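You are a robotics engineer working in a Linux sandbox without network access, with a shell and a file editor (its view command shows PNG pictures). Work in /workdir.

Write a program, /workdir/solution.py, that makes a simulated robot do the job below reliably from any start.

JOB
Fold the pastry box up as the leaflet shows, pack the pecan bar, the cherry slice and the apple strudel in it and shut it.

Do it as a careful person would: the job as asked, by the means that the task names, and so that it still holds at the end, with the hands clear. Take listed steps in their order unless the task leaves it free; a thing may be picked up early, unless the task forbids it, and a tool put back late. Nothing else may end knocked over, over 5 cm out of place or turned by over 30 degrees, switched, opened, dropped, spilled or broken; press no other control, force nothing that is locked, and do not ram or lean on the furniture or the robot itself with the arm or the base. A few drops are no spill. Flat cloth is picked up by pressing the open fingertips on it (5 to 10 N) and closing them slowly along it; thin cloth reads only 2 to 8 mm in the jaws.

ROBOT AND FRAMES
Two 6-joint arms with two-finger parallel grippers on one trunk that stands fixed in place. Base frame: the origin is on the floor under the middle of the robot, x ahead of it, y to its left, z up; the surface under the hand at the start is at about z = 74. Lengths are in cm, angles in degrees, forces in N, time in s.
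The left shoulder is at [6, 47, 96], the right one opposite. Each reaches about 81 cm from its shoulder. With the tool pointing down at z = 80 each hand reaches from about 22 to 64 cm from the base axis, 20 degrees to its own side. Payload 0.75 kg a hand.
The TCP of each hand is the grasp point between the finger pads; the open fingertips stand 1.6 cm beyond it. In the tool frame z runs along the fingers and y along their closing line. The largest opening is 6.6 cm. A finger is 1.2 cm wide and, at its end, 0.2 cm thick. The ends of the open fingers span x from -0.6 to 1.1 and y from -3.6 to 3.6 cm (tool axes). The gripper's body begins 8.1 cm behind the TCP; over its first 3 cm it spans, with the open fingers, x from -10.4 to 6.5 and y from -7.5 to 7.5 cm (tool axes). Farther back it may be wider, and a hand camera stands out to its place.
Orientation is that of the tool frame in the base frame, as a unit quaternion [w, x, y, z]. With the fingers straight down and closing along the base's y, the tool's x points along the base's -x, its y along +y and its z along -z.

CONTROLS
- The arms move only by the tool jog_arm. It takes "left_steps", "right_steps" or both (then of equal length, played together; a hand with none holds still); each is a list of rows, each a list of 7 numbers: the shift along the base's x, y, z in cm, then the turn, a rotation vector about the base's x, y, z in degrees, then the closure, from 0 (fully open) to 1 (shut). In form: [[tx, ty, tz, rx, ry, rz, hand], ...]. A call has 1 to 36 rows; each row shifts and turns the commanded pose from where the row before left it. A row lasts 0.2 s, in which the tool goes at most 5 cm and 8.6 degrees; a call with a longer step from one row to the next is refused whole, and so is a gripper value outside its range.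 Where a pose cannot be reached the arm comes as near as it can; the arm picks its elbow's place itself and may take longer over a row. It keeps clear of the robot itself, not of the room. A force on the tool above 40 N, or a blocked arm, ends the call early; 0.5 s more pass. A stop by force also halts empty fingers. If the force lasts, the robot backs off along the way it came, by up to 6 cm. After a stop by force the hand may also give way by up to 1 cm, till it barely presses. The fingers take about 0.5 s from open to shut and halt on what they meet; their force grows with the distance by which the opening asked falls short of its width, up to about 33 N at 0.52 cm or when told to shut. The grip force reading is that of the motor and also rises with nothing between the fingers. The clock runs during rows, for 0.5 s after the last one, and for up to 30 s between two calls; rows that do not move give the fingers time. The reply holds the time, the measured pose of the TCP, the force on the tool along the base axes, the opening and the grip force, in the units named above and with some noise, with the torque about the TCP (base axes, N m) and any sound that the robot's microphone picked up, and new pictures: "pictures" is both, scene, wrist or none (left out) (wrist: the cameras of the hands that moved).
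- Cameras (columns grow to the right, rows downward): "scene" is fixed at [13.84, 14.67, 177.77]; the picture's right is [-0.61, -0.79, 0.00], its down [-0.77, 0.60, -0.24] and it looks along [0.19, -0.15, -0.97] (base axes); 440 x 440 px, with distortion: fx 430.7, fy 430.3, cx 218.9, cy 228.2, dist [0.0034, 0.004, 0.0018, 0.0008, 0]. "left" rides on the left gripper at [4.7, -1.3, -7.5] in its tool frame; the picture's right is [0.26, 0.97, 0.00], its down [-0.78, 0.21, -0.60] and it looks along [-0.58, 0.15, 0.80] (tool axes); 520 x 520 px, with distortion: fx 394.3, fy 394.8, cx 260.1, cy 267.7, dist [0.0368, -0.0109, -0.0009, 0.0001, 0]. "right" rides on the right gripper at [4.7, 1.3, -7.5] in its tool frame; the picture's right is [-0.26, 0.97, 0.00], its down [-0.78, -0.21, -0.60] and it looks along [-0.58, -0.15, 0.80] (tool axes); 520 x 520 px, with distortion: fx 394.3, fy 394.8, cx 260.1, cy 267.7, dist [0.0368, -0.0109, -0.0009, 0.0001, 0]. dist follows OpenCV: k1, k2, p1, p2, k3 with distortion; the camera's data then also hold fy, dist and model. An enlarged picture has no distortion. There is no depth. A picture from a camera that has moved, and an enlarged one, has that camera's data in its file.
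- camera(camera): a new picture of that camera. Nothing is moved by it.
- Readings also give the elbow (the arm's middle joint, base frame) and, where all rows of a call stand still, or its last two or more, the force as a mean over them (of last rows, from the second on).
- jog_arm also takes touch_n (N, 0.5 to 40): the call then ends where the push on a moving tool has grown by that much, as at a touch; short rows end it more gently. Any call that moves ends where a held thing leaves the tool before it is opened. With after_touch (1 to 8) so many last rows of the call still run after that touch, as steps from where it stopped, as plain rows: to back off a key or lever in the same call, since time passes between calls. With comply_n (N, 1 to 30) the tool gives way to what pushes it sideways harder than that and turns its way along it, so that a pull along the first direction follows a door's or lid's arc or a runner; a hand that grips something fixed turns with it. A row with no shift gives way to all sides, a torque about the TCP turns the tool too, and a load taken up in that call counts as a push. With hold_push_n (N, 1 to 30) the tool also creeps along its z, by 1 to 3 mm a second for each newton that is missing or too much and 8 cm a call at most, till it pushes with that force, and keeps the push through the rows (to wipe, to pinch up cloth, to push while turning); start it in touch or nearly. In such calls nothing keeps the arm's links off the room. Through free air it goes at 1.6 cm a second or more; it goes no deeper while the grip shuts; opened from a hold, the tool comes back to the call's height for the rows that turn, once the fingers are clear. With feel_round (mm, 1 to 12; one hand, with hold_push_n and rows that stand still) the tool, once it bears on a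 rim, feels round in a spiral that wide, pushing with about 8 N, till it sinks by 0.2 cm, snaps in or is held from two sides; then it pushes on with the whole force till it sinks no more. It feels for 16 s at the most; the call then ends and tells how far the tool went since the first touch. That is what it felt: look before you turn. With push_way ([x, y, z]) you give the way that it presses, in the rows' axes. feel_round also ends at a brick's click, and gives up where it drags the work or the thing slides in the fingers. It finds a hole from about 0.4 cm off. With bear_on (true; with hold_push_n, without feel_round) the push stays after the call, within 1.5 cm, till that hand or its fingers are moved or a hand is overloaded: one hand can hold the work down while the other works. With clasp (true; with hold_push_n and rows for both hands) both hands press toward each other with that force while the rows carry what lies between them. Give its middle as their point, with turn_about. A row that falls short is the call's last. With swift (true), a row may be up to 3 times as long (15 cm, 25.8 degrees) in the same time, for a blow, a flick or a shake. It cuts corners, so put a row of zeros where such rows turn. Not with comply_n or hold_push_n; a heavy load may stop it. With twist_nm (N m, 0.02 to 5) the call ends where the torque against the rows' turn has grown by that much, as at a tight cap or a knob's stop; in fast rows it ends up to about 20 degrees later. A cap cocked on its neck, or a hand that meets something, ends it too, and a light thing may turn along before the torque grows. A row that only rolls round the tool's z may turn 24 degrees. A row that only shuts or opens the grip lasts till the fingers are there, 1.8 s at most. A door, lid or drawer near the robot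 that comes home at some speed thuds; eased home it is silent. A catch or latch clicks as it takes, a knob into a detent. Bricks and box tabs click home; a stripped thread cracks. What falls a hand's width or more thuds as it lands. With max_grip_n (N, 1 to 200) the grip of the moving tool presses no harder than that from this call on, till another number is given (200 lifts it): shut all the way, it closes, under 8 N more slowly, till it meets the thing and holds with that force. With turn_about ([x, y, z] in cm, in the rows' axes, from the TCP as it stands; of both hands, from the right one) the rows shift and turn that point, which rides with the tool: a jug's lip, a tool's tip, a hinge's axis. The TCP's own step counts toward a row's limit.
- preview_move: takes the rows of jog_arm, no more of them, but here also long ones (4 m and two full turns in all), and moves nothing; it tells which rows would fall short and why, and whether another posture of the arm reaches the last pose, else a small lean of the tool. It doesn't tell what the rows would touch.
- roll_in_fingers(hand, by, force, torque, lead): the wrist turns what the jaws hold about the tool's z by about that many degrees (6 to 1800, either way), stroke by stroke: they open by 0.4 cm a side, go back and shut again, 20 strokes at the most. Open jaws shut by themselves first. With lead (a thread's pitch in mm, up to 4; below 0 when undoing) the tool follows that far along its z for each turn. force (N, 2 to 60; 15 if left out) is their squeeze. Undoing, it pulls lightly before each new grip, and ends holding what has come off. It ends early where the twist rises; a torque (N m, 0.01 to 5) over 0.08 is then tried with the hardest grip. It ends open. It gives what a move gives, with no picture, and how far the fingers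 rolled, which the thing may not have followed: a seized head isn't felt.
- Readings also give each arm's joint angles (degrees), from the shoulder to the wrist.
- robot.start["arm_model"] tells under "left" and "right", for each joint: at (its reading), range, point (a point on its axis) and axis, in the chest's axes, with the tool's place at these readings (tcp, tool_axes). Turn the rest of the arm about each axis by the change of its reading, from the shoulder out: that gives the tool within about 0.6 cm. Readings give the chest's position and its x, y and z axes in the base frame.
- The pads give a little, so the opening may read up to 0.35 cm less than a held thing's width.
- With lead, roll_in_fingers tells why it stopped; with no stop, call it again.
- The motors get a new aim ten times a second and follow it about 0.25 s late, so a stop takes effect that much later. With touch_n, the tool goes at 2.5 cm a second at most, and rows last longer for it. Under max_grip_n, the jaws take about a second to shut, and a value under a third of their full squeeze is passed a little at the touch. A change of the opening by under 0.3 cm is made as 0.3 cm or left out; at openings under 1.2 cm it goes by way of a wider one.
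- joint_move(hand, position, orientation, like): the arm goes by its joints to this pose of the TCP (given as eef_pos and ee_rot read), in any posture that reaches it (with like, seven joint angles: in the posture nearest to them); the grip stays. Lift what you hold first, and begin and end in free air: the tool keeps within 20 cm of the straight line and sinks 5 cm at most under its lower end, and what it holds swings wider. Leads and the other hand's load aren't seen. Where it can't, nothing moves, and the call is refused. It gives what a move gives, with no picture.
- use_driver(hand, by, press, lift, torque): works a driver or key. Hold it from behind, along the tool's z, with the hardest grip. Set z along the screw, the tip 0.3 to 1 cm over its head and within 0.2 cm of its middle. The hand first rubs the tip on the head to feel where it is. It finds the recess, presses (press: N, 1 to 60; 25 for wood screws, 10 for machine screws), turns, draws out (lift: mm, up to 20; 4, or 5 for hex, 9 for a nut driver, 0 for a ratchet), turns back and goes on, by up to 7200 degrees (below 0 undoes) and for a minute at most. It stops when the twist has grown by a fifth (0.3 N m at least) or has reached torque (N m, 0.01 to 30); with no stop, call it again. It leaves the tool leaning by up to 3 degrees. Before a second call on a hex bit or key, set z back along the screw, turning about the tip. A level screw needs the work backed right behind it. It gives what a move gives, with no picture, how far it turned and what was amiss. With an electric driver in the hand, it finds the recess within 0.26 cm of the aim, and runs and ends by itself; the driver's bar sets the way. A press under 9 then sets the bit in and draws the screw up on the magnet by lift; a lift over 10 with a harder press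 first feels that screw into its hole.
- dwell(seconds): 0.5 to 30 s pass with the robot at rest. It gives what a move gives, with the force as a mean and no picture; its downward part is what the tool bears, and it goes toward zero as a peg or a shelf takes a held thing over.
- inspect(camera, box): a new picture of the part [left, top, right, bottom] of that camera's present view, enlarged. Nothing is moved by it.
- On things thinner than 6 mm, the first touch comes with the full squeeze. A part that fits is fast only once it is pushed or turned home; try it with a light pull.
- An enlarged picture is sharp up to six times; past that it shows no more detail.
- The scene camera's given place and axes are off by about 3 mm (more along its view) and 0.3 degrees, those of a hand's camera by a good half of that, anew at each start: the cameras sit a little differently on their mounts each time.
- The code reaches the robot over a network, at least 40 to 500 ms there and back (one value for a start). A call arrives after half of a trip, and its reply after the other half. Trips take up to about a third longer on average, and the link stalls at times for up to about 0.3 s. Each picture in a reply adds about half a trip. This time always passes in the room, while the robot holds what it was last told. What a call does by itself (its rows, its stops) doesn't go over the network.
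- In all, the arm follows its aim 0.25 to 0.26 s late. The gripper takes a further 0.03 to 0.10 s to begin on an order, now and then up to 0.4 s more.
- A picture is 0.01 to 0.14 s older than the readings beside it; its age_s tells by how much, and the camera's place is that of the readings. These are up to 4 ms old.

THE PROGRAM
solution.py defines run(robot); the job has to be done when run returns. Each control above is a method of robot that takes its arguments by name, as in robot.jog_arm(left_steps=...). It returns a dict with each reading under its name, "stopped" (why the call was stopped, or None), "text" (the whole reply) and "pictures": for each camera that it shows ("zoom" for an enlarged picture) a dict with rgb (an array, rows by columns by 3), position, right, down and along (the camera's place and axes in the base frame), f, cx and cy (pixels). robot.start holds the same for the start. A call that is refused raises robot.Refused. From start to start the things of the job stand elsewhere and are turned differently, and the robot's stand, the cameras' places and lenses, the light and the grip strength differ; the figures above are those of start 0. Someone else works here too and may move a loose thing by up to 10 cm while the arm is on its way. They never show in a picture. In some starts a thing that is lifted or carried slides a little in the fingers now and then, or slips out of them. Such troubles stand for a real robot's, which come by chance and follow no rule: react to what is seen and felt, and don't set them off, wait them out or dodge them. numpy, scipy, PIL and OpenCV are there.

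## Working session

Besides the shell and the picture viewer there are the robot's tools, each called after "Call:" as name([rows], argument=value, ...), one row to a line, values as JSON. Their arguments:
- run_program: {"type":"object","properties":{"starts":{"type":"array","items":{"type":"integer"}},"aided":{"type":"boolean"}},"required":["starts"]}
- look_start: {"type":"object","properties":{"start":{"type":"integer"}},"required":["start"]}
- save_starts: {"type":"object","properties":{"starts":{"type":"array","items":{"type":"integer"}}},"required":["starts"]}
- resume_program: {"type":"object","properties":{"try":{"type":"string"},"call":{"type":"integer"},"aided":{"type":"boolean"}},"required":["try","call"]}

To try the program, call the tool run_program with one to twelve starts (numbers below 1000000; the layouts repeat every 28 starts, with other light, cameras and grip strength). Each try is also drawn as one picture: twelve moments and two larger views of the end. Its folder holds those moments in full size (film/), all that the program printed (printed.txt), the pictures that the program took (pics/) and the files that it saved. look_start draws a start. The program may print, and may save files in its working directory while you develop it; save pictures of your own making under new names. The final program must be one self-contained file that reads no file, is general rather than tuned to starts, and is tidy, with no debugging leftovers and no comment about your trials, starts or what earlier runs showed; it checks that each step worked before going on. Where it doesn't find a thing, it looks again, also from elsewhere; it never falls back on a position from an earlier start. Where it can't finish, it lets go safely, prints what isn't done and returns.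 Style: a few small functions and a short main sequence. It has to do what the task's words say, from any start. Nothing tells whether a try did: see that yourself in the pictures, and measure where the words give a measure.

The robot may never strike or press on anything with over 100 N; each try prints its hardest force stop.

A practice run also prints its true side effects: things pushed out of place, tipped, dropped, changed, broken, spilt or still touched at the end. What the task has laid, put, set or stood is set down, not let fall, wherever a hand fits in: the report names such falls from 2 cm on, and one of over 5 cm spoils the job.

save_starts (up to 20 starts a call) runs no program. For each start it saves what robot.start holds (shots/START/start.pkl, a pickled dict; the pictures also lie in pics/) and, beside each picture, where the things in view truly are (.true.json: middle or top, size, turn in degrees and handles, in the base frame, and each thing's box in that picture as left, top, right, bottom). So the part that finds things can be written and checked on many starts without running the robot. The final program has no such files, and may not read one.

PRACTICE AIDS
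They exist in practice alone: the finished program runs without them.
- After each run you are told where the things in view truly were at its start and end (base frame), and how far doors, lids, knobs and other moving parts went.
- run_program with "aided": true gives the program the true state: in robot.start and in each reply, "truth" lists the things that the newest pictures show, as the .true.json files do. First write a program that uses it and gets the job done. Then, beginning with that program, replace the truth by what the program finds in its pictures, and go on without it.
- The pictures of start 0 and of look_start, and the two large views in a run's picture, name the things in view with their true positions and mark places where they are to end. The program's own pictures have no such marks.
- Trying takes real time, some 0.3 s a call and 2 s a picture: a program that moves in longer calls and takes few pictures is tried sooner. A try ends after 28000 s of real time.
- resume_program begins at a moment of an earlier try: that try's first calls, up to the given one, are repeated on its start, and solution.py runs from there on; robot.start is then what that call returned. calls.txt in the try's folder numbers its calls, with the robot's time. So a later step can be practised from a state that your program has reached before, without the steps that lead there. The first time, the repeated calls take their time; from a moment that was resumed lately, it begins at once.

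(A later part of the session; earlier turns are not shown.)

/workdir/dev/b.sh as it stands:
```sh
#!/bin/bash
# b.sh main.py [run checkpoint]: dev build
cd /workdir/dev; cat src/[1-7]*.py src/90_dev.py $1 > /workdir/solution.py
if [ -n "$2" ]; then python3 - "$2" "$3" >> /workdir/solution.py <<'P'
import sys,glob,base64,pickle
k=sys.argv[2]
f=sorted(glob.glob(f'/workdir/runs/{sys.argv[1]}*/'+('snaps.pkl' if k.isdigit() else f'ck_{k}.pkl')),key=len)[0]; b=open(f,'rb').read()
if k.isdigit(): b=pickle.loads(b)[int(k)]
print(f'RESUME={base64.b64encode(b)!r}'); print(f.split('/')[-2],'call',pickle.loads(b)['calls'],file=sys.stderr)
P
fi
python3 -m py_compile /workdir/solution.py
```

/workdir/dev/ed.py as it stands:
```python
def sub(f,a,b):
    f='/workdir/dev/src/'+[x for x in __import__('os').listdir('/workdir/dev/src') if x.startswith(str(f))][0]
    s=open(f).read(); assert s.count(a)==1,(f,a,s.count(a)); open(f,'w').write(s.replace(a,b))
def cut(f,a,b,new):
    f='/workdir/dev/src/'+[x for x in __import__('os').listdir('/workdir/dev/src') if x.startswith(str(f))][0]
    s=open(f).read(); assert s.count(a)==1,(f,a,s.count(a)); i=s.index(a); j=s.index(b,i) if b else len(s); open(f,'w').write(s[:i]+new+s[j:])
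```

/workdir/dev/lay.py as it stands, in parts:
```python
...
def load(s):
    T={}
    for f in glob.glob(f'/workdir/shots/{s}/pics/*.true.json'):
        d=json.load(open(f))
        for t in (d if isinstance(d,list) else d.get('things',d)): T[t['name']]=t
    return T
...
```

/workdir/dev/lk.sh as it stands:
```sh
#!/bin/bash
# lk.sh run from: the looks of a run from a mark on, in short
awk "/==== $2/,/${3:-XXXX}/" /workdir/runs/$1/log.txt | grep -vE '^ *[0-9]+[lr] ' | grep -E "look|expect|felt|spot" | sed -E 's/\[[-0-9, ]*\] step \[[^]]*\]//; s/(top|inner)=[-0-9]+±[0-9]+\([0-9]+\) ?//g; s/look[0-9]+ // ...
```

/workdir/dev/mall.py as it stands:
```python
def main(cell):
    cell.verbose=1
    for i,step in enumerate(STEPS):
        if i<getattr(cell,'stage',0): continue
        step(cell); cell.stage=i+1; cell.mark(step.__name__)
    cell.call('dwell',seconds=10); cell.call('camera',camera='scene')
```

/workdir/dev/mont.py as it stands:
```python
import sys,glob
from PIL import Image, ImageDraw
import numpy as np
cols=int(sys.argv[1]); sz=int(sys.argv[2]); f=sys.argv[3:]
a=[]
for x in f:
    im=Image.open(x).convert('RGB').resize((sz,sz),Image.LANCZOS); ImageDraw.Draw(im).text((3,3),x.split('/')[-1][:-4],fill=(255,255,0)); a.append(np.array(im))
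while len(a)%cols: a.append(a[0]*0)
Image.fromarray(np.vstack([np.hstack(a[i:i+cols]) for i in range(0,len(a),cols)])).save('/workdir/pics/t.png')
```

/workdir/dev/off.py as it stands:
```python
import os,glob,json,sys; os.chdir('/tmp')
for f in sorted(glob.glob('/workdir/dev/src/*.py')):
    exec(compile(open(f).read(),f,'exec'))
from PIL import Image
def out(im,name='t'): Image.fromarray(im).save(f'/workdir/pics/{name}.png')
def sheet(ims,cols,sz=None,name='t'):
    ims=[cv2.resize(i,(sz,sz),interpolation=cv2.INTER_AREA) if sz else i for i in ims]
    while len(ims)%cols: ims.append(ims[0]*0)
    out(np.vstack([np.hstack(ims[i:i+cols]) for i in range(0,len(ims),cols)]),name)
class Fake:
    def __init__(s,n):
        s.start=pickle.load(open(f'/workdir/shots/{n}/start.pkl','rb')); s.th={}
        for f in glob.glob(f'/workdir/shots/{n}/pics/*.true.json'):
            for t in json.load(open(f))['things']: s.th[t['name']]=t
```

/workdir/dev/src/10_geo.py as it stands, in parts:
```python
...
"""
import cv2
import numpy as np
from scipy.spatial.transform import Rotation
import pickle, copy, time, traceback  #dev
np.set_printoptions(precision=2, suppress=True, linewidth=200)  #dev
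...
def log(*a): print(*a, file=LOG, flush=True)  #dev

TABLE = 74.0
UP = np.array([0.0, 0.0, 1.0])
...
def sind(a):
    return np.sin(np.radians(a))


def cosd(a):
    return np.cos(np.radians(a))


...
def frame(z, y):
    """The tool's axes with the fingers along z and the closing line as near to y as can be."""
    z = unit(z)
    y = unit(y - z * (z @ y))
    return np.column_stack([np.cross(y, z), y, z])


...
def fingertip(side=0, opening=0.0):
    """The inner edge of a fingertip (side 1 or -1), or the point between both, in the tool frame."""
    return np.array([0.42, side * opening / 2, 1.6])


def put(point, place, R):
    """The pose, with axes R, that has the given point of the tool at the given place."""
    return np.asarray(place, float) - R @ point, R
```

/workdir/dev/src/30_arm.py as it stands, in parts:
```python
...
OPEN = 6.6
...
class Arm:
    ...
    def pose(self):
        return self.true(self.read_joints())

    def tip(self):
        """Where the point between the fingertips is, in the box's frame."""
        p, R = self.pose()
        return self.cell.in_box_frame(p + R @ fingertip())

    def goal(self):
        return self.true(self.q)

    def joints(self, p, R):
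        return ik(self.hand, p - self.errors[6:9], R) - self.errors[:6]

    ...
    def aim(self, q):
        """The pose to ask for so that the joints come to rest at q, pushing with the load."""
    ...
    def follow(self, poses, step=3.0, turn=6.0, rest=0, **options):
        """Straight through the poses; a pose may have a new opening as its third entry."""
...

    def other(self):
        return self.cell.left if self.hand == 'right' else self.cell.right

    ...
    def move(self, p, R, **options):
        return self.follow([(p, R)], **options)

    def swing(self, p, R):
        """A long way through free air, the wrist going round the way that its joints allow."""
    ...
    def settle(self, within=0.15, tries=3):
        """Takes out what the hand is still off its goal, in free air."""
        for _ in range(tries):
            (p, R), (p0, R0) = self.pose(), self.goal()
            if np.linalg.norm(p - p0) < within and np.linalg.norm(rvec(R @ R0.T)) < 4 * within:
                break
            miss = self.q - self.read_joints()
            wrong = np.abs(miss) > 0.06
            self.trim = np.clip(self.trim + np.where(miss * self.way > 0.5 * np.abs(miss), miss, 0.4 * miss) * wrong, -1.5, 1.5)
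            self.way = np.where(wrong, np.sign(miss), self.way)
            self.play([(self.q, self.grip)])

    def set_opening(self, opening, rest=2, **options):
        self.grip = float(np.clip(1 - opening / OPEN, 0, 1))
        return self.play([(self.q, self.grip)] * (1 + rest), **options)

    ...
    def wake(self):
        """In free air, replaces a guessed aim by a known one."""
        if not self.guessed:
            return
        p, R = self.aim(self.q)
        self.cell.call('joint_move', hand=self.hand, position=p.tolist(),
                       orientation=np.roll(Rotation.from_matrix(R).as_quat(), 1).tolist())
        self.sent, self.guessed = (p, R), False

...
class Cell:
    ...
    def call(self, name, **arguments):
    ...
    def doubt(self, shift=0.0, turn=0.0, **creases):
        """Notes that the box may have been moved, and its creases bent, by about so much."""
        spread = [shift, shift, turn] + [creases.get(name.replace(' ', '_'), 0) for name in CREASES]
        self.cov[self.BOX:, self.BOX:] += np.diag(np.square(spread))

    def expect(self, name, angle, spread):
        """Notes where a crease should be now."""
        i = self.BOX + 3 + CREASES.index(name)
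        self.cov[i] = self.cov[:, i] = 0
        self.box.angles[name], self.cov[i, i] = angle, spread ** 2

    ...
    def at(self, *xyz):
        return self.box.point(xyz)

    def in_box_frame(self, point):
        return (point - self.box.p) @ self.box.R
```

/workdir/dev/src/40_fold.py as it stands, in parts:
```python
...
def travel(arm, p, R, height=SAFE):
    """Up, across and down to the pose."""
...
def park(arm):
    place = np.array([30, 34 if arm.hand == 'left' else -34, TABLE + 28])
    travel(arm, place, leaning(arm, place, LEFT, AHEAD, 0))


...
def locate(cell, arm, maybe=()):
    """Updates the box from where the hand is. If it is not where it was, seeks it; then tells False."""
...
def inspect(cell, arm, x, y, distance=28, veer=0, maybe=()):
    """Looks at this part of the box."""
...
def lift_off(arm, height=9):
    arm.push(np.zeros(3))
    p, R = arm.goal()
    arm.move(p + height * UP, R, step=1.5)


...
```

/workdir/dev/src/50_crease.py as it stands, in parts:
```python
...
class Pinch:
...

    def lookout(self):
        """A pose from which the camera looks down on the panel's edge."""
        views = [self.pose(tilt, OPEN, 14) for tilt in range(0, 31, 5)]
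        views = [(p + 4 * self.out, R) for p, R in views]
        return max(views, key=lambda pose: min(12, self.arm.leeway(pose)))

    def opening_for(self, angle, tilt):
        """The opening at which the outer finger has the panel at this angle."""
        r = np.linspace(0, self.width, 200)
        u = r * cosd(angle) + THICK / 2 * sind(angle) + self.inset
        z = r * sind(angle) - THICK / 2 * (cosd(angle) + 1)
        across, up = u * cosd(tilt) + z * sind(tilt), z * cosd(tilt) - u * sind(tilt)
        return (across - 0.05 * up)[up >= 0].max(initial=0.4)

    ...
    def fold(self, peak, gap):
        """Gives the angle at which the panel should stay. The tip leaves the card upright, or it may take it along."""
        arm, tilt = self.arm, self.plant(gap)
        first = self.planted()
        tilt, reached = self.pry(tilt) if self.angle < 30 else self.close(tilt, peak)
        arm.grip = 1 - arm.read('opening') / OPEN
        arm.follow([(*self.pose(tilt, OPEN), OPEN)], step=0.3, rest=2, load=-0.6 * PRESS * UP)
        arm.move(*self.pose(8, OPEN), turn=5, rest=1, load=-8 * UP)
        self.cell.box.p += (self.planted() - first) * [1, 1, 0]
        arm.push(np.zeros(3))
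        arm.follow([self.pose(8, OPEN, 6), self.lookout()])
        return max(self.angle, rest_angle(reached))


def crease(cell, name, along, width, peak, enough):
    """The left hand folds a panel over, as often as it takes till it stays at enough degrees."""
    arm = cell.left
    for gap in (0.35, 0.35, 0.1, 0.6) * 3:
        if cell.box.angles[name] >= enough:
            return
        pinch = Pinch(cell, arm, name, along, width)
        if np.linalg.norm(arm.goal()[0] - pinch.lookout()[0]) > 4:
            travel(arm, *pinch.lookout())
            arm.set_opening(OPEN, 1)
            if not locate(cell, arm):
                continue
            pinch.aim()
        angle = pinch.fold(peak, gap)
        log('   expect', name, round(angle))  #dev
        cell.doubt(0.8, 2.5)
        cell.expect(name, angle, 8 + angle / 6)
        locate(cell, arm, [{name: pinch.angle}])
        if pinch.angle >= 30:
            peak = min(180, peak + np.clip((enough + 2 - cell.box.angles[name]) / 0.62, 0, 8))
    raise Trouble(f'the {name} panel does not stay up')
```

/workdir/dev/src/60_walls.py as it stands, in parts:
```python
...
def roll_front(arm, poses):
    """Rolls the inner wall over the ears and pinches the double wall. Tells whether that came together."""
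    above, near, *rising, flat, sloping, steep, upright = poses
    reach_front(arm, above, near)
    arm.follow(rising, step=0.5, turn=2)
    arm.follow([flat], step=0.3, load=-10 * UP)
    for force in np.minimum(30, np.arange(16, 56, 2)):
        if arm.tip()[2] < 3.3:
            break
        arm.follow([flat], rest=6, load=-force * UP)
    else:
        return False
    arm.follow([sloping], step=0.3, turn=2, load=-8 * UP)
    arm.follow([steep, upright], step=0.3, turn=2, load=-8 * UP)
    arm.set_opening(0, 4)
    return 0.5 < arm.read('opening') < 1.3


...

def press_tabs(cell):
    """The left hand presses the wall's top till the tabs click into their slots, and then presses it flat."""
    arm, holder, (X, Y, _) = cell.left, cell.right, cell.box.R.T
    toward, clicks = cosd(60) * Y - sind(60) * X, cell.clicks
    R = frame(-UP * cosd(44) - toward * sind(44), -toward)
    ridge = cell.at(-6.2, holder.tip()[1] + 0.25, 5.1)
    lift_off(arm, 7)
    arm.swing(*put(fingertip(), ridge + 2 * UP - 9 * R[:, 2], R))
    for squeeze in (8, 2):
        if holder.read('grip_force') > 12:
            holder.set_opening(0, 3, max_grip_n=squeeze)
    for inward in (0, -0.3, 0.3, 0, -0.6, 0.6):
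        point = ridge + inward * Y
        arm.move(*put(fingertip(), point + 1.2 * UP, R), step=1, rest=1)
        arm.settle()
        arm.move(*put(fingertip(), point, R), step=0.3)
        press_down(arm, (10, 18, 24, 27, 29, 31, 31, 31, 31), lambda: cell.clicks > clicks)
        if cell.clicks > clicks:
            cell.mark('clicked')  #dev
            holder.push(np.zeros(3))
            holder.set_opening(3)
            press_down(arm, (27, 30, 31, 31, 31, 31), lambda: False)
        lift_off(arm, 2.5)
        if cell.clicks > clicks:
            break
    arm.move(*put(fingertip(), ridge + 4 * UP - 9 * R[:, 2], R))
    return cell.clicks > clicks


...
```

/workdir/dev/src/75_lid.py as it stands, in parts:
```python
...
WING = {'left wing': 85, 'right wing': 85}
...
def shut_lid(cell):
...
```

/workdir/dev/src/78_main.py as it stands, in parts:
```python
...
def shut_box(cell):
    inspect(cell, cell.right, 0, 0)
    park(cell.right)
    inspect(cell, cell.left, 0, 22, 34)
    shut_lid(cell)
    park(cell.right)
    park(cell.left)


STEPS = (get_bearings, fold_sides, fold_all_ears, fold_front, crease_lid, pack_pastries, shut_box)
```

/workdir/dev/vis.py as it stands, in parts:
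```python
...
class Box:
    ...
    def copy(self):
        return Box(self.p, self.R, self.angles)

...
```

```bash
cd /workdir/runs; cat $(ls -d * | tail -1)/log.txt | cut -c1-330
```

```text
75 44 32 left hand would fall short: row 9, 10, 11, 12, 13, 14, 15, 16, 17, 18 (row 9: the arm would meet the robot's body; short by 0.8 cm and 1.0 degrees; no clear posture reaches the last pose from here; it does with the tool turned by [4.0, 14.0, 3.0] degrees about the base axes)
75 38 33 left hand would fall short: row 18 (row 18: the arm would meet the robot's body; short by 0.9 cm and 1.0 degrees; another posture of the arm reaches the last pose)
75 32 33 left hand would fall short: row 1, 2, 3, 4, 5, 6 (row 1: the arm would meet the other arm; short by 6.6 cm and 0.0 degrees; another posture of the arm reaches the last pose)
60 44 24 left hand would fall short: row 7, 8, 9, 10, 11, 12, 13, 14, 15, 16, 17, 18 (row 7: the arm would meet the robot's body; short by 0.9 cm and 1.0 degrees; no clear posture reaches the last pose from here; it does with the tool turned by [16.0, 25.0, 4.0] degrees about the base axes)
60 38 23 left hand would fall short: row 9, 10, 11, 12, 13, 14, 15, 16, 17, 18 (row 9: the arm would meet the robot's body; short by 0.4 cm and 1.0 degrees; no clear posture reaches the last pose from here; it does with the tool turned by [8.0, 12.0, 2.0] degrees about the base axes)
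60 32 25 left hand would fall short: row 12, 13, 14, 15, 16, 17, 18 (row 12: the arm would meet the robot's body; short by 0.5 cm and 1.0 degrees; no clear posture reaches the last pose from here; it does with the tool turned by [8.0, 12.0, 2.0] degrees about the base axes)
50 44 16 left hand would fall short: row 6, 7, 8, 9, 10, 11, 12, 13, 14, 15, 16, 17, 18 (row 6: the arm would meet the robot's body; short by 0.7 cm and 1.0 degrees; no clear posture reaches the last pose from here; it does with the tool turned by [21.0, 21.0, 4.0] degrees about the base axes)
50 38 14 left hand would fall short: row 8, 9, 10, 11, 12, 13, 14, 15, 16, 17, 18 (row 8: the arm would meet the robot's body; short by 0.4 cm and 1.0 degrees; no clear posture reaches the last pose from here; it does with the tool turned by [21.0, 21.0, 4.0] degrees about the base axes)
50 32 18 left hand would fall short: row 11, 12, 13, 14, 15, 16, 17, 18 (row 11: the arm would meet the robot's body; short by 0.7 cm and 1.0 degrees; no clear posture reaches the last pose from here; it does with the tool turned by [10.0, 11.0, 2.0] degrees about the base axes)
40 44 9 left hand would fall short: row 6, 7, 8, 9, 10, 11, 12, 13, 14, 15, 16, 17, 18 (row 6: the arm would meet the robot's body; short by 0.8 cm and 1.0 degrees; no clear posture reaches the last pose from here; it does with the tool turned by [-14.0, 22.0, -15.0] degrees about the base axes)
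40 38 6 left hand would fall short: row 8, 9, 10, 11, 12, 13, 14, 15, 16, 17, 18 (row 8: the arm would meet the robot's body; short by 0.5 cm and 1.0 degrees; no clear posture reaches the last pose from here; it does with the tool turned by [24.0, 17.0, 3.0] degrees about the base axes)
40 32 12 left hand would fall short: row 11, 12, 13, 14, 15, 16, 17, 18 (row 11: the arm would meet the robot's body; short by 1.0 cm and 1.0 degrees; no clear posture reaches the last pose from here; it does with the tool turned by [-8.0, 12.0, -5.0] degrees about the base axes)
==== end call 377 t 23.9  @39.3,11.8,-11
```

```bash
cd /workdir/dev; ./lk.sh 081_start7 fold_front | cut -c1-260; ls ../runs/081_start7/fit_* | tail -22 | xargs -n1 basename | paste -sd' '; cd ../runs/081_start7; python3 /workdir/dev/mont.py 4 340 $(ls fit_04[7-9]* fit_05* fit_06[0-3]* | head -12)
```

```text
475 q=0.58 175 err [0.1 0.4 0.6] 487 q=0.62 184 err [ 0.1 0.3 -0.1] 490 q=0.71 37 err [0.1 0.2 0. ] 
exp flap 14 511 q=0.75 47 err [0.1 0.2 0.1] flap=10±5(14) 
exp flap 32 535 q=0.52 38 err [-0.1 0.3 0.3] flap=39±2(35) 
exp flap 98 558 q=0.69 53 err [0.2 0.2 0.7] 561 q=0.63 33 err [0. 0.3 0.4] 
exp left wing 20 588 q=0.65 41 err [-1.1 0.1 0.4] LW=3±7(18) 
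exp left wing 3 612 q=0.64 40 err [-1.2 0.1 0.4] LW=3±6(19) 
exp left wing 3 628 q=0.59 39 err [-1.3 1.3 0.1] LW=4±6(19) 
exp left wing 4 651 q=0.59 40 err [-1.4 3. 0.2] LW=3±6(19) 
exp left wing 3 674 q=0.57 38 err [-1.5 4.5 0.2] LW=3±6(19) 
exp left wing 3 697 q=0.59 40 err [-1.6 5.8 0.2] LW=2±6(19) 
exp left wing 2 720 q=0.56 39 err [-1.7 7.6 0.3] flap=93±1(83) LW=2±6(19) 
exp left wing 2 735 q=0.57 40 err [-2. 9.4 1.2] flap=93±1(86) LW=3±6(19)
fit_0348.jpg fit_0363.jpg fit_0376.jpg fit_0390.jpg fit_0403.jpg fit_0419.jpg fit_0428.jpg fit_0475.jpg fit_0487.jpg fit_0490.jpg fit_0511.jpg fit_0535.jpg fit_0558.jpg fit_0561.jpg fit_0588.jpg fit_0612.jpg fit_0628.jpg fit_0651.jpg fit_0674.jpg fit_0697.jpg fit_0720.jpg fit_0735.jpg
```

View /workdir/pics/t.png

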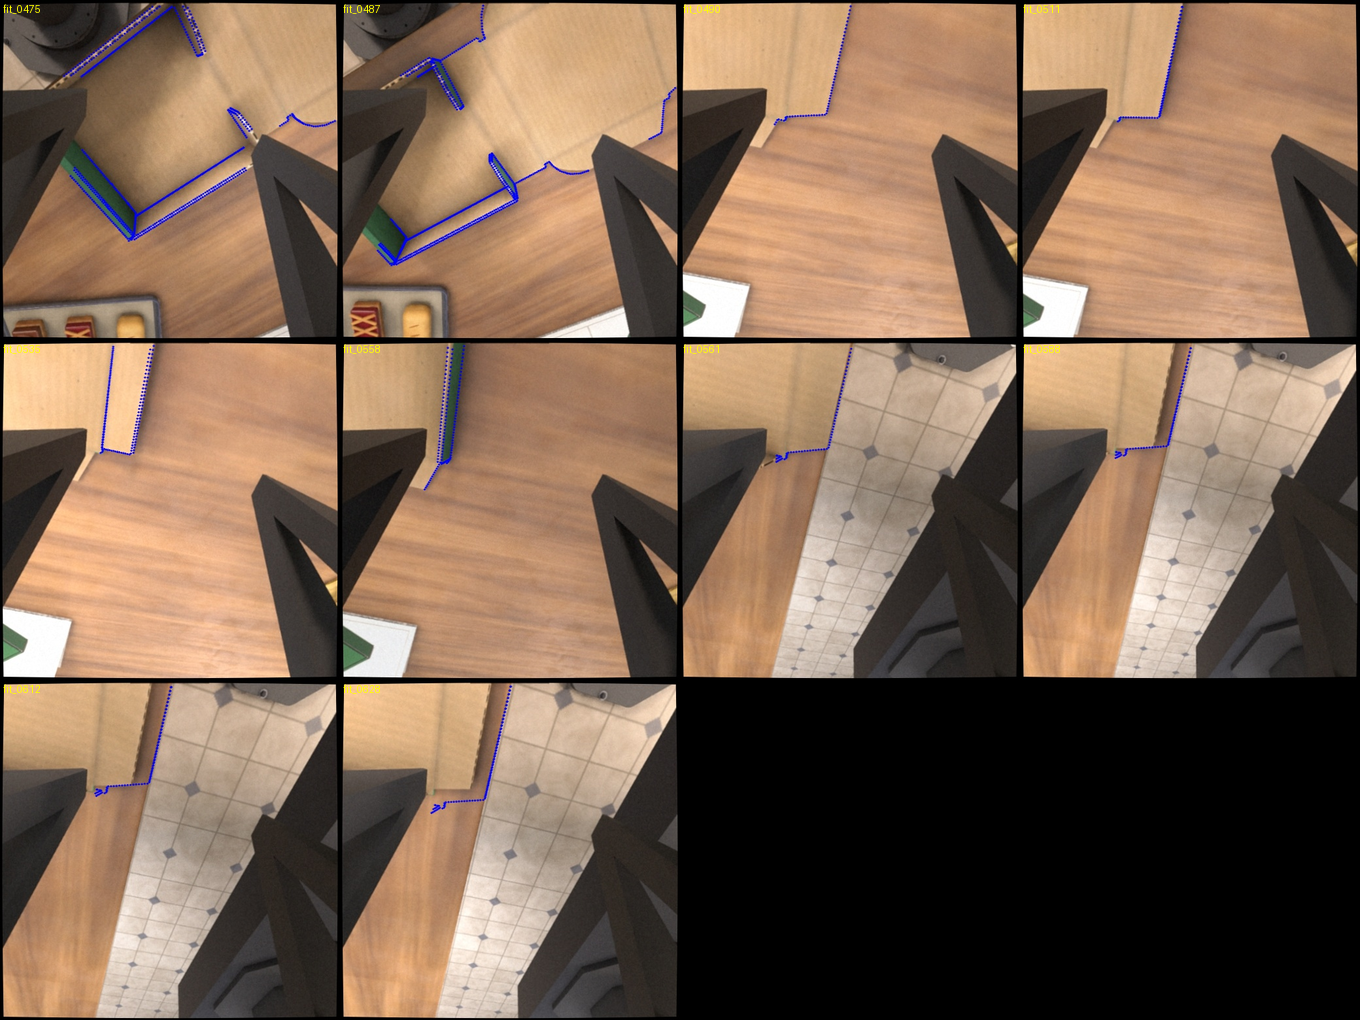

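```bash
cd /workdir/runs; for s in 19 4 7; do echo "## $s"; awk '/==== placed/,/==== clicked/' 081_start$s/log.txt | grep -E "^ *[0-9]+r |look|====" | grep -E "front=|inner=|look|====" | sed -E 's/\[[-0-9, ]*\] step \[[^]]*\]//' | cut -c1-165; done
```

```text
## 19
==== placed call 365 t=741.5 front=40.8 inner=19.0 left=79.1 LFE=93.5 LBE=94.4 right=73.4 RFE=96.0 RBE=93.5 @39.4,13.5,1
375   look27 q=0.53 222  err [-0.4  0.1  0.3] front=35±1(41) top=3±4(1) inner=27±4(19)
383r 3.1,-8.6,6.6 e0.1,-0.2,0.7 F-6,-9,5 w4.98/0  front=92.3 top=9.2 inner=33.5 LFE=101.1 RFE=97.0 
384r 3.0,-7.9,4.8 e-0.0,0.0,0.4 F-1,-2,9 w4.83/3  front=91.8 top=13.3 inner=65.0 LFE=97.7 right=75.6 RFE=101.0 
385r 3.0,-8.0,4.1 e-0.0,-0.0,-0.2 F4,3,10 w4.85/4  front=90.5 top=11.3 inner=81.5 LFE=94.8 right=78.5 RFE=99.9 
386r 3.0,-8.0,3.9 e-0.0,-0.1,-0.4 F2,0,12 w4.86/4  top=10.7 inner=85.6 LFE=93.6 right=79.7 
387r 3.0,-8.1,3.7 e-0.0,-0.1,-0.6 F6,5,12 w4.85/4  top=9.9 inner=90.6 left=79.8 LFE=93.2 right=81.0 RFE=99.3 
388r 2.9,-8.4,3.0 e-0.1,-0.4,-1.3 F5,5,7 w4.86/4  front=89.4 inner=107.6 left=81.6 LFE=89.4 right=84.2 RFE=93.5 
389r 2.8,-7.9,3.0 e-0.2,0.0,0.5 F-4,-8,8 w3.57/2  front=90.6 top=12.8 inner=111.9 left=82.8 LFE=90.8 right=83.0 RFE=90.9 
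390r 2.9,-8.1,2.5 e-0.2,0.3,1.0 F-9,-13,14 w1.82/25  front=89.5 top=38.4 inner=117.3 left=86.0 LFE=89.5 right=86.0 RFE=89.5 
391r 2.9,-8.6,2.2 e-0.1,-0.1,0.7 F-2,-2,13 w0.89/23  front=90.6 top=54.7 inner=122.2 left=87.4 LFE=90.0 right=87.4 RFE=90.0 
==== clicked call 443 t=906.1 front=89.6 top=80.3 inner=100.1 left=88.7 LFE=89.6 LBE=94.4 right=88.7 RFE=89.6 RBE=93.5 @39.7,13.4,1
## 4
==== placed call 377 t=734.9 front=39.2 inner=27.2 left=77.0 LFE=93.9 LBE=94.5 right=73.8 RFE=94.0 RBE=94.1 @38.8,9.9,0
386   look28 q=0.55 253  err [-0.7  0.2 -0.4] front=36±1(39) top=4±4(1) inner=31±4(27)
391r 3.4,-8.4,6.3 e0.4,-0.0,0.4 F-6,-9,4 w4.89/0  front=84.6 top=8.5 inner=48.2 
392r 3.3,-7.8,4.4 e0.3,0.2,0.1 F-5,-5,10 w4.98/3  front=88.7 top=12.7 inner=69.4 right=74.7 RFE=99.9 
393r 3.3,-7.7,4.1 e0.3,0.3,-0.2 F0,0,12 w5.04/4  front=89.6 top=10.7 inner=75.4 right=76.0 RFE=101.5 
394r 3.3,-7.8,3.7 e0.3,0.2,-0.6 F2,3,11 w5.01/4  front=87.6 inner=85.0 left=78.4 LFE=91.2 right=78.7 RFE=99.5 
395r 3.3,-7.9,3.6 e0.3,0.1,-0.8 F3,4,12 w5.04/4  top=10.1 inner=88.3 left=79.0 LFE=90.5 right=79.8 RFE=99.0 
396r 3.3,-8.0,3.4 e0.3,0.0,-0.9 F3,4,11 w5.04/5  front=86.9 top=9.6 inner=92.7 left=79.7 LFE=89.5 right=81.1 RFE=98.1 
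397r 3.2,-8.1,2.8 e0.2,-0.1,-1.5 F3,5,10 w5.07/6  front=87.3 inner=102.5 left=81.3 LFE=89.0 right=84.5 RFE=96.5 
398r 2.8,-7.7,2.2 e-0.2,0.2,-0.3 F-6,-6,7 w3.54/2  front=89.8 top=12.5 inner=118.7 left=83.9 LFE=89.6 right=84.1 RFE=89.6 
399r 2.8,-8.1,1.7 e-0.2,0.4,0.2 F-9,-10,11 w1.68/11  front=90.4 top=37.8 inner=123.5 left=86.6 right=86.6 
400r 2.8,-8.5,1.3 e-0.2,0.1,-0.2 F-2,-2,10 w0.93/18  top=54.9 inner=122.2 left=87.4 right=87.4 
==== clicked call 413 t=825.6 front=89.6 top=80.4 inner=100.0 left=88.7 LFE=89.6 LBE=94.5 right=88.7 RFE=89.6 RBE=94.1 @39.1,9.7,0
## 7
==== placed call 419 t=816.8 front=41.0 inner=21.7 left=77.5 LFE=93.9 LBE=93.7 right=73.3 RFE=94.4 RBE=94.1 @38.6,9.5,0
428   look31 q=0.50 207  err [0.  0.5 0.1] top=3±4(2) inner=23±5(22) right=71±0(73)
433r 3.3,-8.5,6.1 e0.3,-0.1,0.2 F-7,-8,4 w4.94/0  front=92.3 top=9.8 inner=37.5 LFE=99.5 RFE=96.9 
434r 3.2,-7.9,4.3 e0.2,0.1,0.0 F-4,-6,12 w5.07/3  front=93.5 top=14.7 inner=63.1 LFE=105.5 right=75.9 RFE=103.5 
435r 3.2,-7.9,3.9 e0.2,0.1,-0.4 F1,-1,13 w5.01/4  front=93.0 top=13.2 inner=73.6 left=77.7 LFE=104.4 right=77.7 
436r 3.2,-7.9,3.7 e0.2,0.1,-0.6 F-2,-2,13 w5.03/5  inner=77.1 left=78.6 right=78.5 
437r 3.2,-7.9,3.6 e0.2,0.1,-0.7 F4,5,15 w5.00/4  inner=79.6 left=79.4 right=79.3 
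438r 3.2,-8.0,3.5 e0.2,0.0,-0.8 F5,6,16 w5.03/4  front=92.4 inner=82.6 left=80.3 LFE=103.8 right=80.2 RFE=103.2 
439r 3.2,-8.0,3.3 e0.2,-0.0,-1.0 F3,4,17 w5.04/5  front=92.1 inner=86.1 left=81.3 LFE=103.1 right=81.2 RFE=102.5 
440r 3.1,-8.1,3.2 e0.1,-0.1,-1.1 F6,5,17 w5.05/5  front=91.7 top=12.3 inner=90.5 left=82.4 LFE=102.1 right=82.2 RFE=101.4 
441r 2.8,-8.0,1.9 e-0.2,-0.1,-0.6 F-7,-6,5 w3.62/2  front=89.7 top=16.3 inner=119.9 left=84.8 LFE=89.6 right=84.6 RFE=89.6 
442r 2.9,-8.4,1.3 e-0.1,0.1,-0.2 F0,0,8 w1.51/4  front=90.4 top=46.2 inner=122.0 left=87.1 LFE=89.9 right=87.1 RFE=89.9 
443r 2.9,-8.6,1.0 e-0.1,-0.1,-0.5 F-8,-12,10 w0.87/17  top=58.0 inner=121.2 left=87.6 right=87.6 
==== clicked call 457 t=910.4 front=90.5 top=82.6 inner=97.9 left=88.9 LFE=90.0 LBE=93.7 right=88.9 RFE=90.0 RBE=94.1 @38.7,9.5,0
```

```bash
cd /workdir/dev; python3 - <<'E'
from ed import *
sub(10,"import cv2\nimport numpy","import copy\n\nimport cv2\nimport numpy")
sub(10,"import pickle, copy, time","import pickle, time")
sub(30,'''        """In free air, replaces a guessed aim by a known one."""
        if not self.guessed:
            return
''','''        """In free air, replaces an aim that is guessed, or that the robot has cut short, by a known one."""
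        if not self.guessed and np.linalg.norm(self.pose()[0] - self.goal()[0]) < 1.2:
            return
        self.trim = np.zeros(6)
''')
sub(30,'''        """Takes out what the hand is still off its goal, in free air."""
''','''        """Takes out what the hand is still off its goal, in free air."""
        self.wake()
''')
sub(30,'''    def other(self):''','''    def has_room(self, poses, load):
        """Whether the robot's body and its other arm let the hand go through the poses and push with the load."""
        probe = copy.copy(self)
        rows = [row for pose in poses for row in probe.rows(self.joints(*pose))]
        probe.load = load
        reply = self.cell.call('preview_move', **{self.hand + '_steps': rows + probe.rows(probe.q)})
        log('   room', reply['text'][:150])  #dev
        return 'fall short' not in reply['text']

    def other(self):''')
cut(50,"    def lookout(self):","    def opening_for",'''    def lookout(self):
        """A pose from which the camera sees the panel and the card inside it."""
        p, R = self.pose(15, OPEN, 11)
        return p - 5 * self.out, R

''')
sub(50,"        arm.follow([self.pose(8, OPEN, 6), self.lookout()])\n","        arm.move(*self.pose(8, OPEN, 6))\n")
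sub(50,'''        if np.linalg.norm(arm.goal()[0] - pinch.lookout()[0]) > 4:
            travel(arm, *pinch.lookout())
            arm.set_opening(OPEN, 1)
            if not locate(cell, arm):
                continue
            pinch.aim()
''','''        travel(arm, *pinch.lookout(), height=TABLE + 11)
        if arm.grip:
            arm.set_opening(OPEN, 1)
        if not locate(cell, arm):
            continue
        pinch.aim()
''')
sub(50,"        locate(cell, arm, [{name: pinch.angle}])\n","        inspect(cell, arm, *cell.in_box_frame(pinch.anchor - 3 * pinch.out)[:2], 30, maybe=[{name: pinch.angle}])\n")
sub(60,'''    arm.follow([flat], step=0.3, load=-10 * UP)
    for force in np.minimum(30, np.arange(16, 56, 2)):
        if arm.tip()[2] < 3.3:
            break
        arm.follow([flat], rest=6, load=-force * UP)
    else:
        return False
''','''    way = -UP - 0.2 * arm.cell.box.R[:, 1]
    arm.follow([flat], step=0.3, load=10 * way)
    for force in np.minimum(30, np.arange(16, 66, 2)):
        if not 3.3 < arm.tip()[2] < 5.8 or not arm.follow([flat], rest=6, load=force * way):
            break
    if arm.tip()[2] > 3.5:
        return False
''')
cut(60,"def press_tabs(cell):","    for squeeze in",'''def tab_axes(cell, aside, tilt):
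    """Tool axes that lean over the left side, between the robot's body and the right hand."""
    toward = cell.box.R @ [-sind(aside), cosd(aside), 0]
    return frame(-UP * cosd(tilt) - toward * sind(tilt), -toward)


def press_tabs(cell):
    """The left hand presses the wall's top till the tabs click into their slots, and then presses it flat."""
    arm, holder, Y, clicks = cell.left, cell.right, cell.box.R[:, 1], cell.clicks
    ridge = cell.at(-6.2, holder.tip()[1] + 0.25, 5.1)
    choices = [tab_axes(cell, *lean) for lean in ((74, 41), (74, 38), (74, 44), (66, 36), (82, 45), (60, 33), (60, 44))]
    lift_off(arm, 7)
    arm.swing(*put(fingertip(), ridge + 2 * UP - 9 * choices[-1][:, 2], choices[-1]))
    for R in choices:
        if arm.has_room([put(fingertip(), ridge + z * UP, R) for z in (1.5, 0)], -50 * UP):
            break
''')
E
sed -n '/def press_tabs/,/def lock_front/p' src/60_walls.py; cat dry.py | head -60
```

```text
def press_tabs(cell):
    """The left hand presses the wall's top till the tabs click into their slots, and then presses it flat."""
    arm, holder, Y, clicks = cell.left, cell.right, cell.box.R[:, 1], cell.clicks
    ridge = cell.at(-6.2, holder.tip()[1] + 0.25, 5.1)
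    choices = [tab_axes(cell, *lean) for lean in ((74, 41), (74, 38), (74, 44), (66, 36), (82, 45), (60, 33), (60, 44))]
    lift_off(arm, 7)
    arm.swing(*put(fingertip(), ridge + 2 * UP - 9 * choices[-1][:, 2], choices[-1]))
    for R in choices:
        if arm.has_room([put(fingertip(), ridge + z * UP, R) for z in (1.5, 0)], -50 * UP):
            break
    for squeeze in (8, 2):
        if holder.read('grip_force') > 12:
            holder.set_opening(0, 3, max_grip_n=squeeze)
    for inward in (0, -0.3, 0.3, 0, -0.6, 0.6):
        point = ridge + inward * Y
        arm.move(*put(fingertip(), point + 1.2 * UP, R), step=1, rest=1)
        arm.settle()
        arm.move(*put(fingertip(), point, R), step=0.3)
        press_down(arm, (10, 18, 24, 27, 29, 31, 31, 31, 31), lambda: cell.clicks > clicks)
        if cell.clicks > clicks:
            cell.mark('clicked')  #dev
            holder.push(np.zeros(3))
            holder.set_opening(3)
            press_down(arm, (27, 30, 31, 31, 31, 31), lambda: False)
        lift_off(arm, 2.5)
        if cell.clicks > clicks:
            break
    arm.move(*put(fingertip(), ridge + 4 * UP - 9 * R[:, 2], R))
    return cell.clicks > clicks


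def lock_front(cell):
exec(open('/workdir/dev/off.py').read())
# kinematic dry run: perfect arms, perfect sight
def dry(n,verbose=0):
    f=Fake(n); c=HOOK.cell=Cell(f); th=f.th; stat={}; cur=['']
    t=th['pastry box']; P={k:(np.array([*th[k]['centre'][:2],75.6]),th[k]['yaw']) for k in PASTRIES if k in th}
    if len(P)<3:
        import lay; 
        k=list(P)[0]; i=list(PASTRIES).index(k)
        for j,m in enumerate(PASTRIES): P.setdefault(m,(P[k][0]+7.4*(j-i)*Rz(P[k][1])[:,0],P[k][1]))
    body=np.array([(x,y,z) for z in(-8.1,-11) for x,y in((2.9,7.5),(2.9,-7.5),(-2.1,7.5),(-2.1,-7.5),(6.5,3),(6.5,-3),(-10.4,3),(-10.4,-3))])
    def note(k,v):
        import inspect as I
        names=[fr.function for fr in I.stack(0) if fr.function in('slide','carry','crease','fold_ear','lift_front','roll_front','press_tabs','hold','take_pastry','lay_pastry','shut_lid','survey','park')]
        key=(k,(names[0] if names else cur[0])+(CUR[0] if names[:1] in(['crease'],['fold_ear']) else '')); stat[key]=min(stat.get(key,99),v)
    def play(arm,path,load=None,**o):
        lw=min(leeway(q) for q,_ in path); note('lee',lw)
        if lw<-1: raise Trouble(f'{arm.hand} reach {lw:.0f} {path[int(np.argmin([leeway(q) for q,_ in path]))][0].round()}')
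        st=pa=99
        for q,g in path[::2]+path[-1:]:
            p,R=arm.true(q); w=6.6*(1-g); pts=np.vstack([body]+[finger_corners(s,w)[:4]*(1-t)+t*np.array([(x,s*y,-8.1) for x in(-2.1,2.9) for y in(3,7.5)]) for s in(1,-1) for t in (0,.25,.5)])@R.T+p
            st=min(st,np.maximum(pts[:,0]-17.5,pts[:,2]-82.8).min())
            if cur[0] not in('pack_pastries','shut_box'):
                for m,(mid,yaw) in P.items():
                    d=np.abs((pts-mid)@Rz(yaw))-[2,5,1.6]; pa=min(pa,d.max(1).min())
                    if V and d.max(1).min()<.6: print(m,d.max(1).argmin(),pts[d.max(1).argmin()],R[:,2])
                d=np.abs((pts-P['cherry slice'][0]+1.1*UP)@Rz(P['cherry slice'][1]))-[12,8,.6]; pa=min(pa,d.max(1).min())
        note('stand',st); note('tray',pa)
        arm.q,arm.grip=path[-1]
        if load is not None: arm.load=load
        return True
    Arm.play=play; Arm.wake=lambda a:None; Arm.settle=lambda a,*k:None; Arm.read_joints=lambda a:a.q; Arm.view=lambda a:None
    def read(a,k):
        if k=='opening': return max(6.6*(1-a.grip),3.5 if cur[0]=='pack_pastries' else 0.7)
        return 0 if k=='grip_force' else np.zeros(3)
    Arm.read=read
    def look(s,arm,maybe=(),reach=0,turn=0):
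        if reach: s.box=Box([*t['centre'][:2],TABLE],Rz(t['yaw']))
        return True
    Cell.look=look; Cell.mark=lambda s,n:None; Cell.call=lambda s,*a,**k:None
    def fold(s,peak,gap):
        CUR[0]=s.name
        s.arm.follow([s.pose(1,OPEN,6),s.pose(1,OPEN),s.pose(-3,OPEN),s.pose(ROCK,4),s.pose(ROCK,OPEN),s.pose(8,OPEN),s.pose(8,OPEN,6),s.lookout()],turn=6)
        return 26 if s.name=='inner' else 75 if s.name in('left','right') else 92 if s.name=='flap' else 85
    Pinch.fold=fold
    G=globals(); G['spot']=lambda v,w,name,centre,reach,least=0:P[name]; G['tints']=lambda v:0; c.wood=0
    lp=ORIG['lay_pastry']
    def lay_p(cell,name,R): lp(cell,name,R); P[name]=(cell.at(LANES[name][1],0,1.6),cell.box.yaw())
    G['lay_pastry']=lay_p
    tip0=ORIG['tip']; Arm.tip=lambda a: tip0(a)-(UP*2 if cur[0]=='fold_front' and a.hand=='right' else 0)
    def pt(cell): cell.clicks+=0; ORIG['press_tabs'](cell); return True
    G['press_tabs']=pt
    places=[]; cy=ORIG['carry']
    def car(cell,goal):
        b=cell.box; mid,yaw=P['cherry slice']; worst=99; out=np.array([(x,y,0) for x in np.arange(-8,8.1,2) for y in ([-18.7] if b.angles['front']<20 else [-12.3] if b.angles['front']<80 else [-9.1])])
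        g=np.array([-9,3,0.])
        for u in np.linspace(0,1,11):
            R=Rz(b.yaw()+u*(goal.yaw()-b.yaw())); p=(1-u)*(b.p+b.R@g)+u*(goal.p+goal.R@g)-R@g
            worst=min(worst,(np.abs((out@R.T+p-mid)@Rz(yaw))[:,:2]-[12,8]).max(1).min())
        cy(cell,goal); places.append(f'({goal.p[0]:.0f},{goal.p[1]:.1f},{goal.yaw():.0f}|{worst:.1f})')
    G['carry']=car
```

```bash
cd /workdir/dev; python3 - <<'E'
from ed import *
sub(78,'''    shut_lid(cell)
    park(cell.right)
''','''    shut_lid(cell)
    park(cell.right)
    for name in ('back', 'lid', 'flap', *WING):
        cell.expect(name, 88, 6)
    cell.doubt(0.5, 2)
    for veer in (0, -40):
        inspect(cell, cell.left, 0, 0, 32, veer, maybe=[{'lid': 70}, {'back': 75, 'lid': 60}, {'back': 55, 'lid': 50}])
''')
E
sed -i 's/Arm.play=play; /Arm.play=play; Arm.has_room=lambda *a:True; /; s/,s.pose(8,OPEN,6),s.lookout()\]/,s.pose(8,OPEN,6)]/' dry.py; time python3 dry.py 2>&1 | cut -c1-220 | tail -30; ./b.sh mall.py
```

```text
0 (39,14.5,-11|5.5) (39,10.0,0|7.6) (42,4.0,0|4.2)  
1 (39,16.0,-11|3.7) (39,10.0,0|5.2) (42,4.5,-1|2.7)  
2 (39,14.5,-11|7.3) (39,10.0,0|10.6) (42,4.0,0|8.7)  
3 (39,14.5,-11|17.5) (39,10.0,0|17.7) (42,4.0,0|13.6)  
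4 (39,14.5,-11|11.6) (39,10.0,0|14.5) (42,4.0,0|11.5)  
5 (39,14.5,-11|17.2) (39,10.0,0|19.4) (42,4.0,0|16.0)  
6 (39,16.5,-11|4.7) (39,10.0,0|5.2) (42,5.0,-2|2.6)  
7 (39,14.5,-11|7.1) (39,10.0,0|12.0) (42,4.0,0|8.0) lee:take_pastry=5.1 
8 (39,14.5,-11|3.0) (39,10.0,0|4.7) (42,4.0,0|2.8)  
9 (39,14.5,-11|5.7) (39,10.0,0|7.4) (42,4.0,0|6.1)  
10 (39,14.5,-11|14.2) (39,10.0,0|15.2) (42,4.0,0|13.9)  
11 (39,14.5,-11|6.4) (39,10.0,0|8.3) (42,4.0,0|6.4)  
12 (39,19.5,-11|2.1) (39,12.5,0|1.7) (42,9.0,-10|2.6) lee:creaseright wing=3.7 lee:fold_earinner=5.0 tray:lift_front=0.5 
13 (39,19.5,-11|1.8) (39,13.0,0|2.1) (42,9.0,-10|2.4) lee:creaseright wing=3.7 lee:fold_earinner=5.0 
14 (39,14.5,-11|3.7) (39,10.0,0|5.6) (42,4.0,0|3.5)  
15 (39,14.5,-11|8.3) (39,10.0,0|9.7) (42,4.0,0|6.0)  
16 (39,14.5,-11|9.9) (39,10.0,0|11.3) (42,4.0,0|7.3)  
17 (39,14.5,-11|11.9) (39,10.0,0|15.0) (42,4.0,0|11.2)  
18 (39,14.5,-11|6.5) (39,10.0,0|8.8) (42,4.0,0|5.4)  
19 (39,20.5,-11|0.7) (39,13.5,0|1.7) (42,9.5,-11|2.4) lee:creaseright wing=2.9 lee:fold_earinner=3.4 tray:lift_front=-0.2 
20 (39,14.5,-11|11.9) (39,10.0,0|13.9) (42,4.0,0|11.8)  
21 (39,14.5,-11|3.3) (39,10.0,0|5.2) (42,4.0,0|2.9)  
22 (39,14.5,-11|5.9) (39,10.0,0|6.8) (42,4.0,0|4.5)  
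23 (39,14.5,-11|10.0) (39,10.0,0|11.7) (42,4.0,0|10.0)  
24 (39,14.5,-11|8.5) (39,10.0,0|9.8) (42,4.0,0|6.0)  
25 (39,15.5,-11|3.7) (39,10.0,0|5.8) (42,4.0,0|3.0)  
26 (39,14.5,-11|11.0) (39,10.0,0|12.2) (42,4.0,0|9.9)  
27 (39,14.5,-11|23.9) (39,10.0,0|25.1) (42,4.0,0|23.7)  
real	0m39.158s
user	0m38.972s
sys	0m0.204s
```

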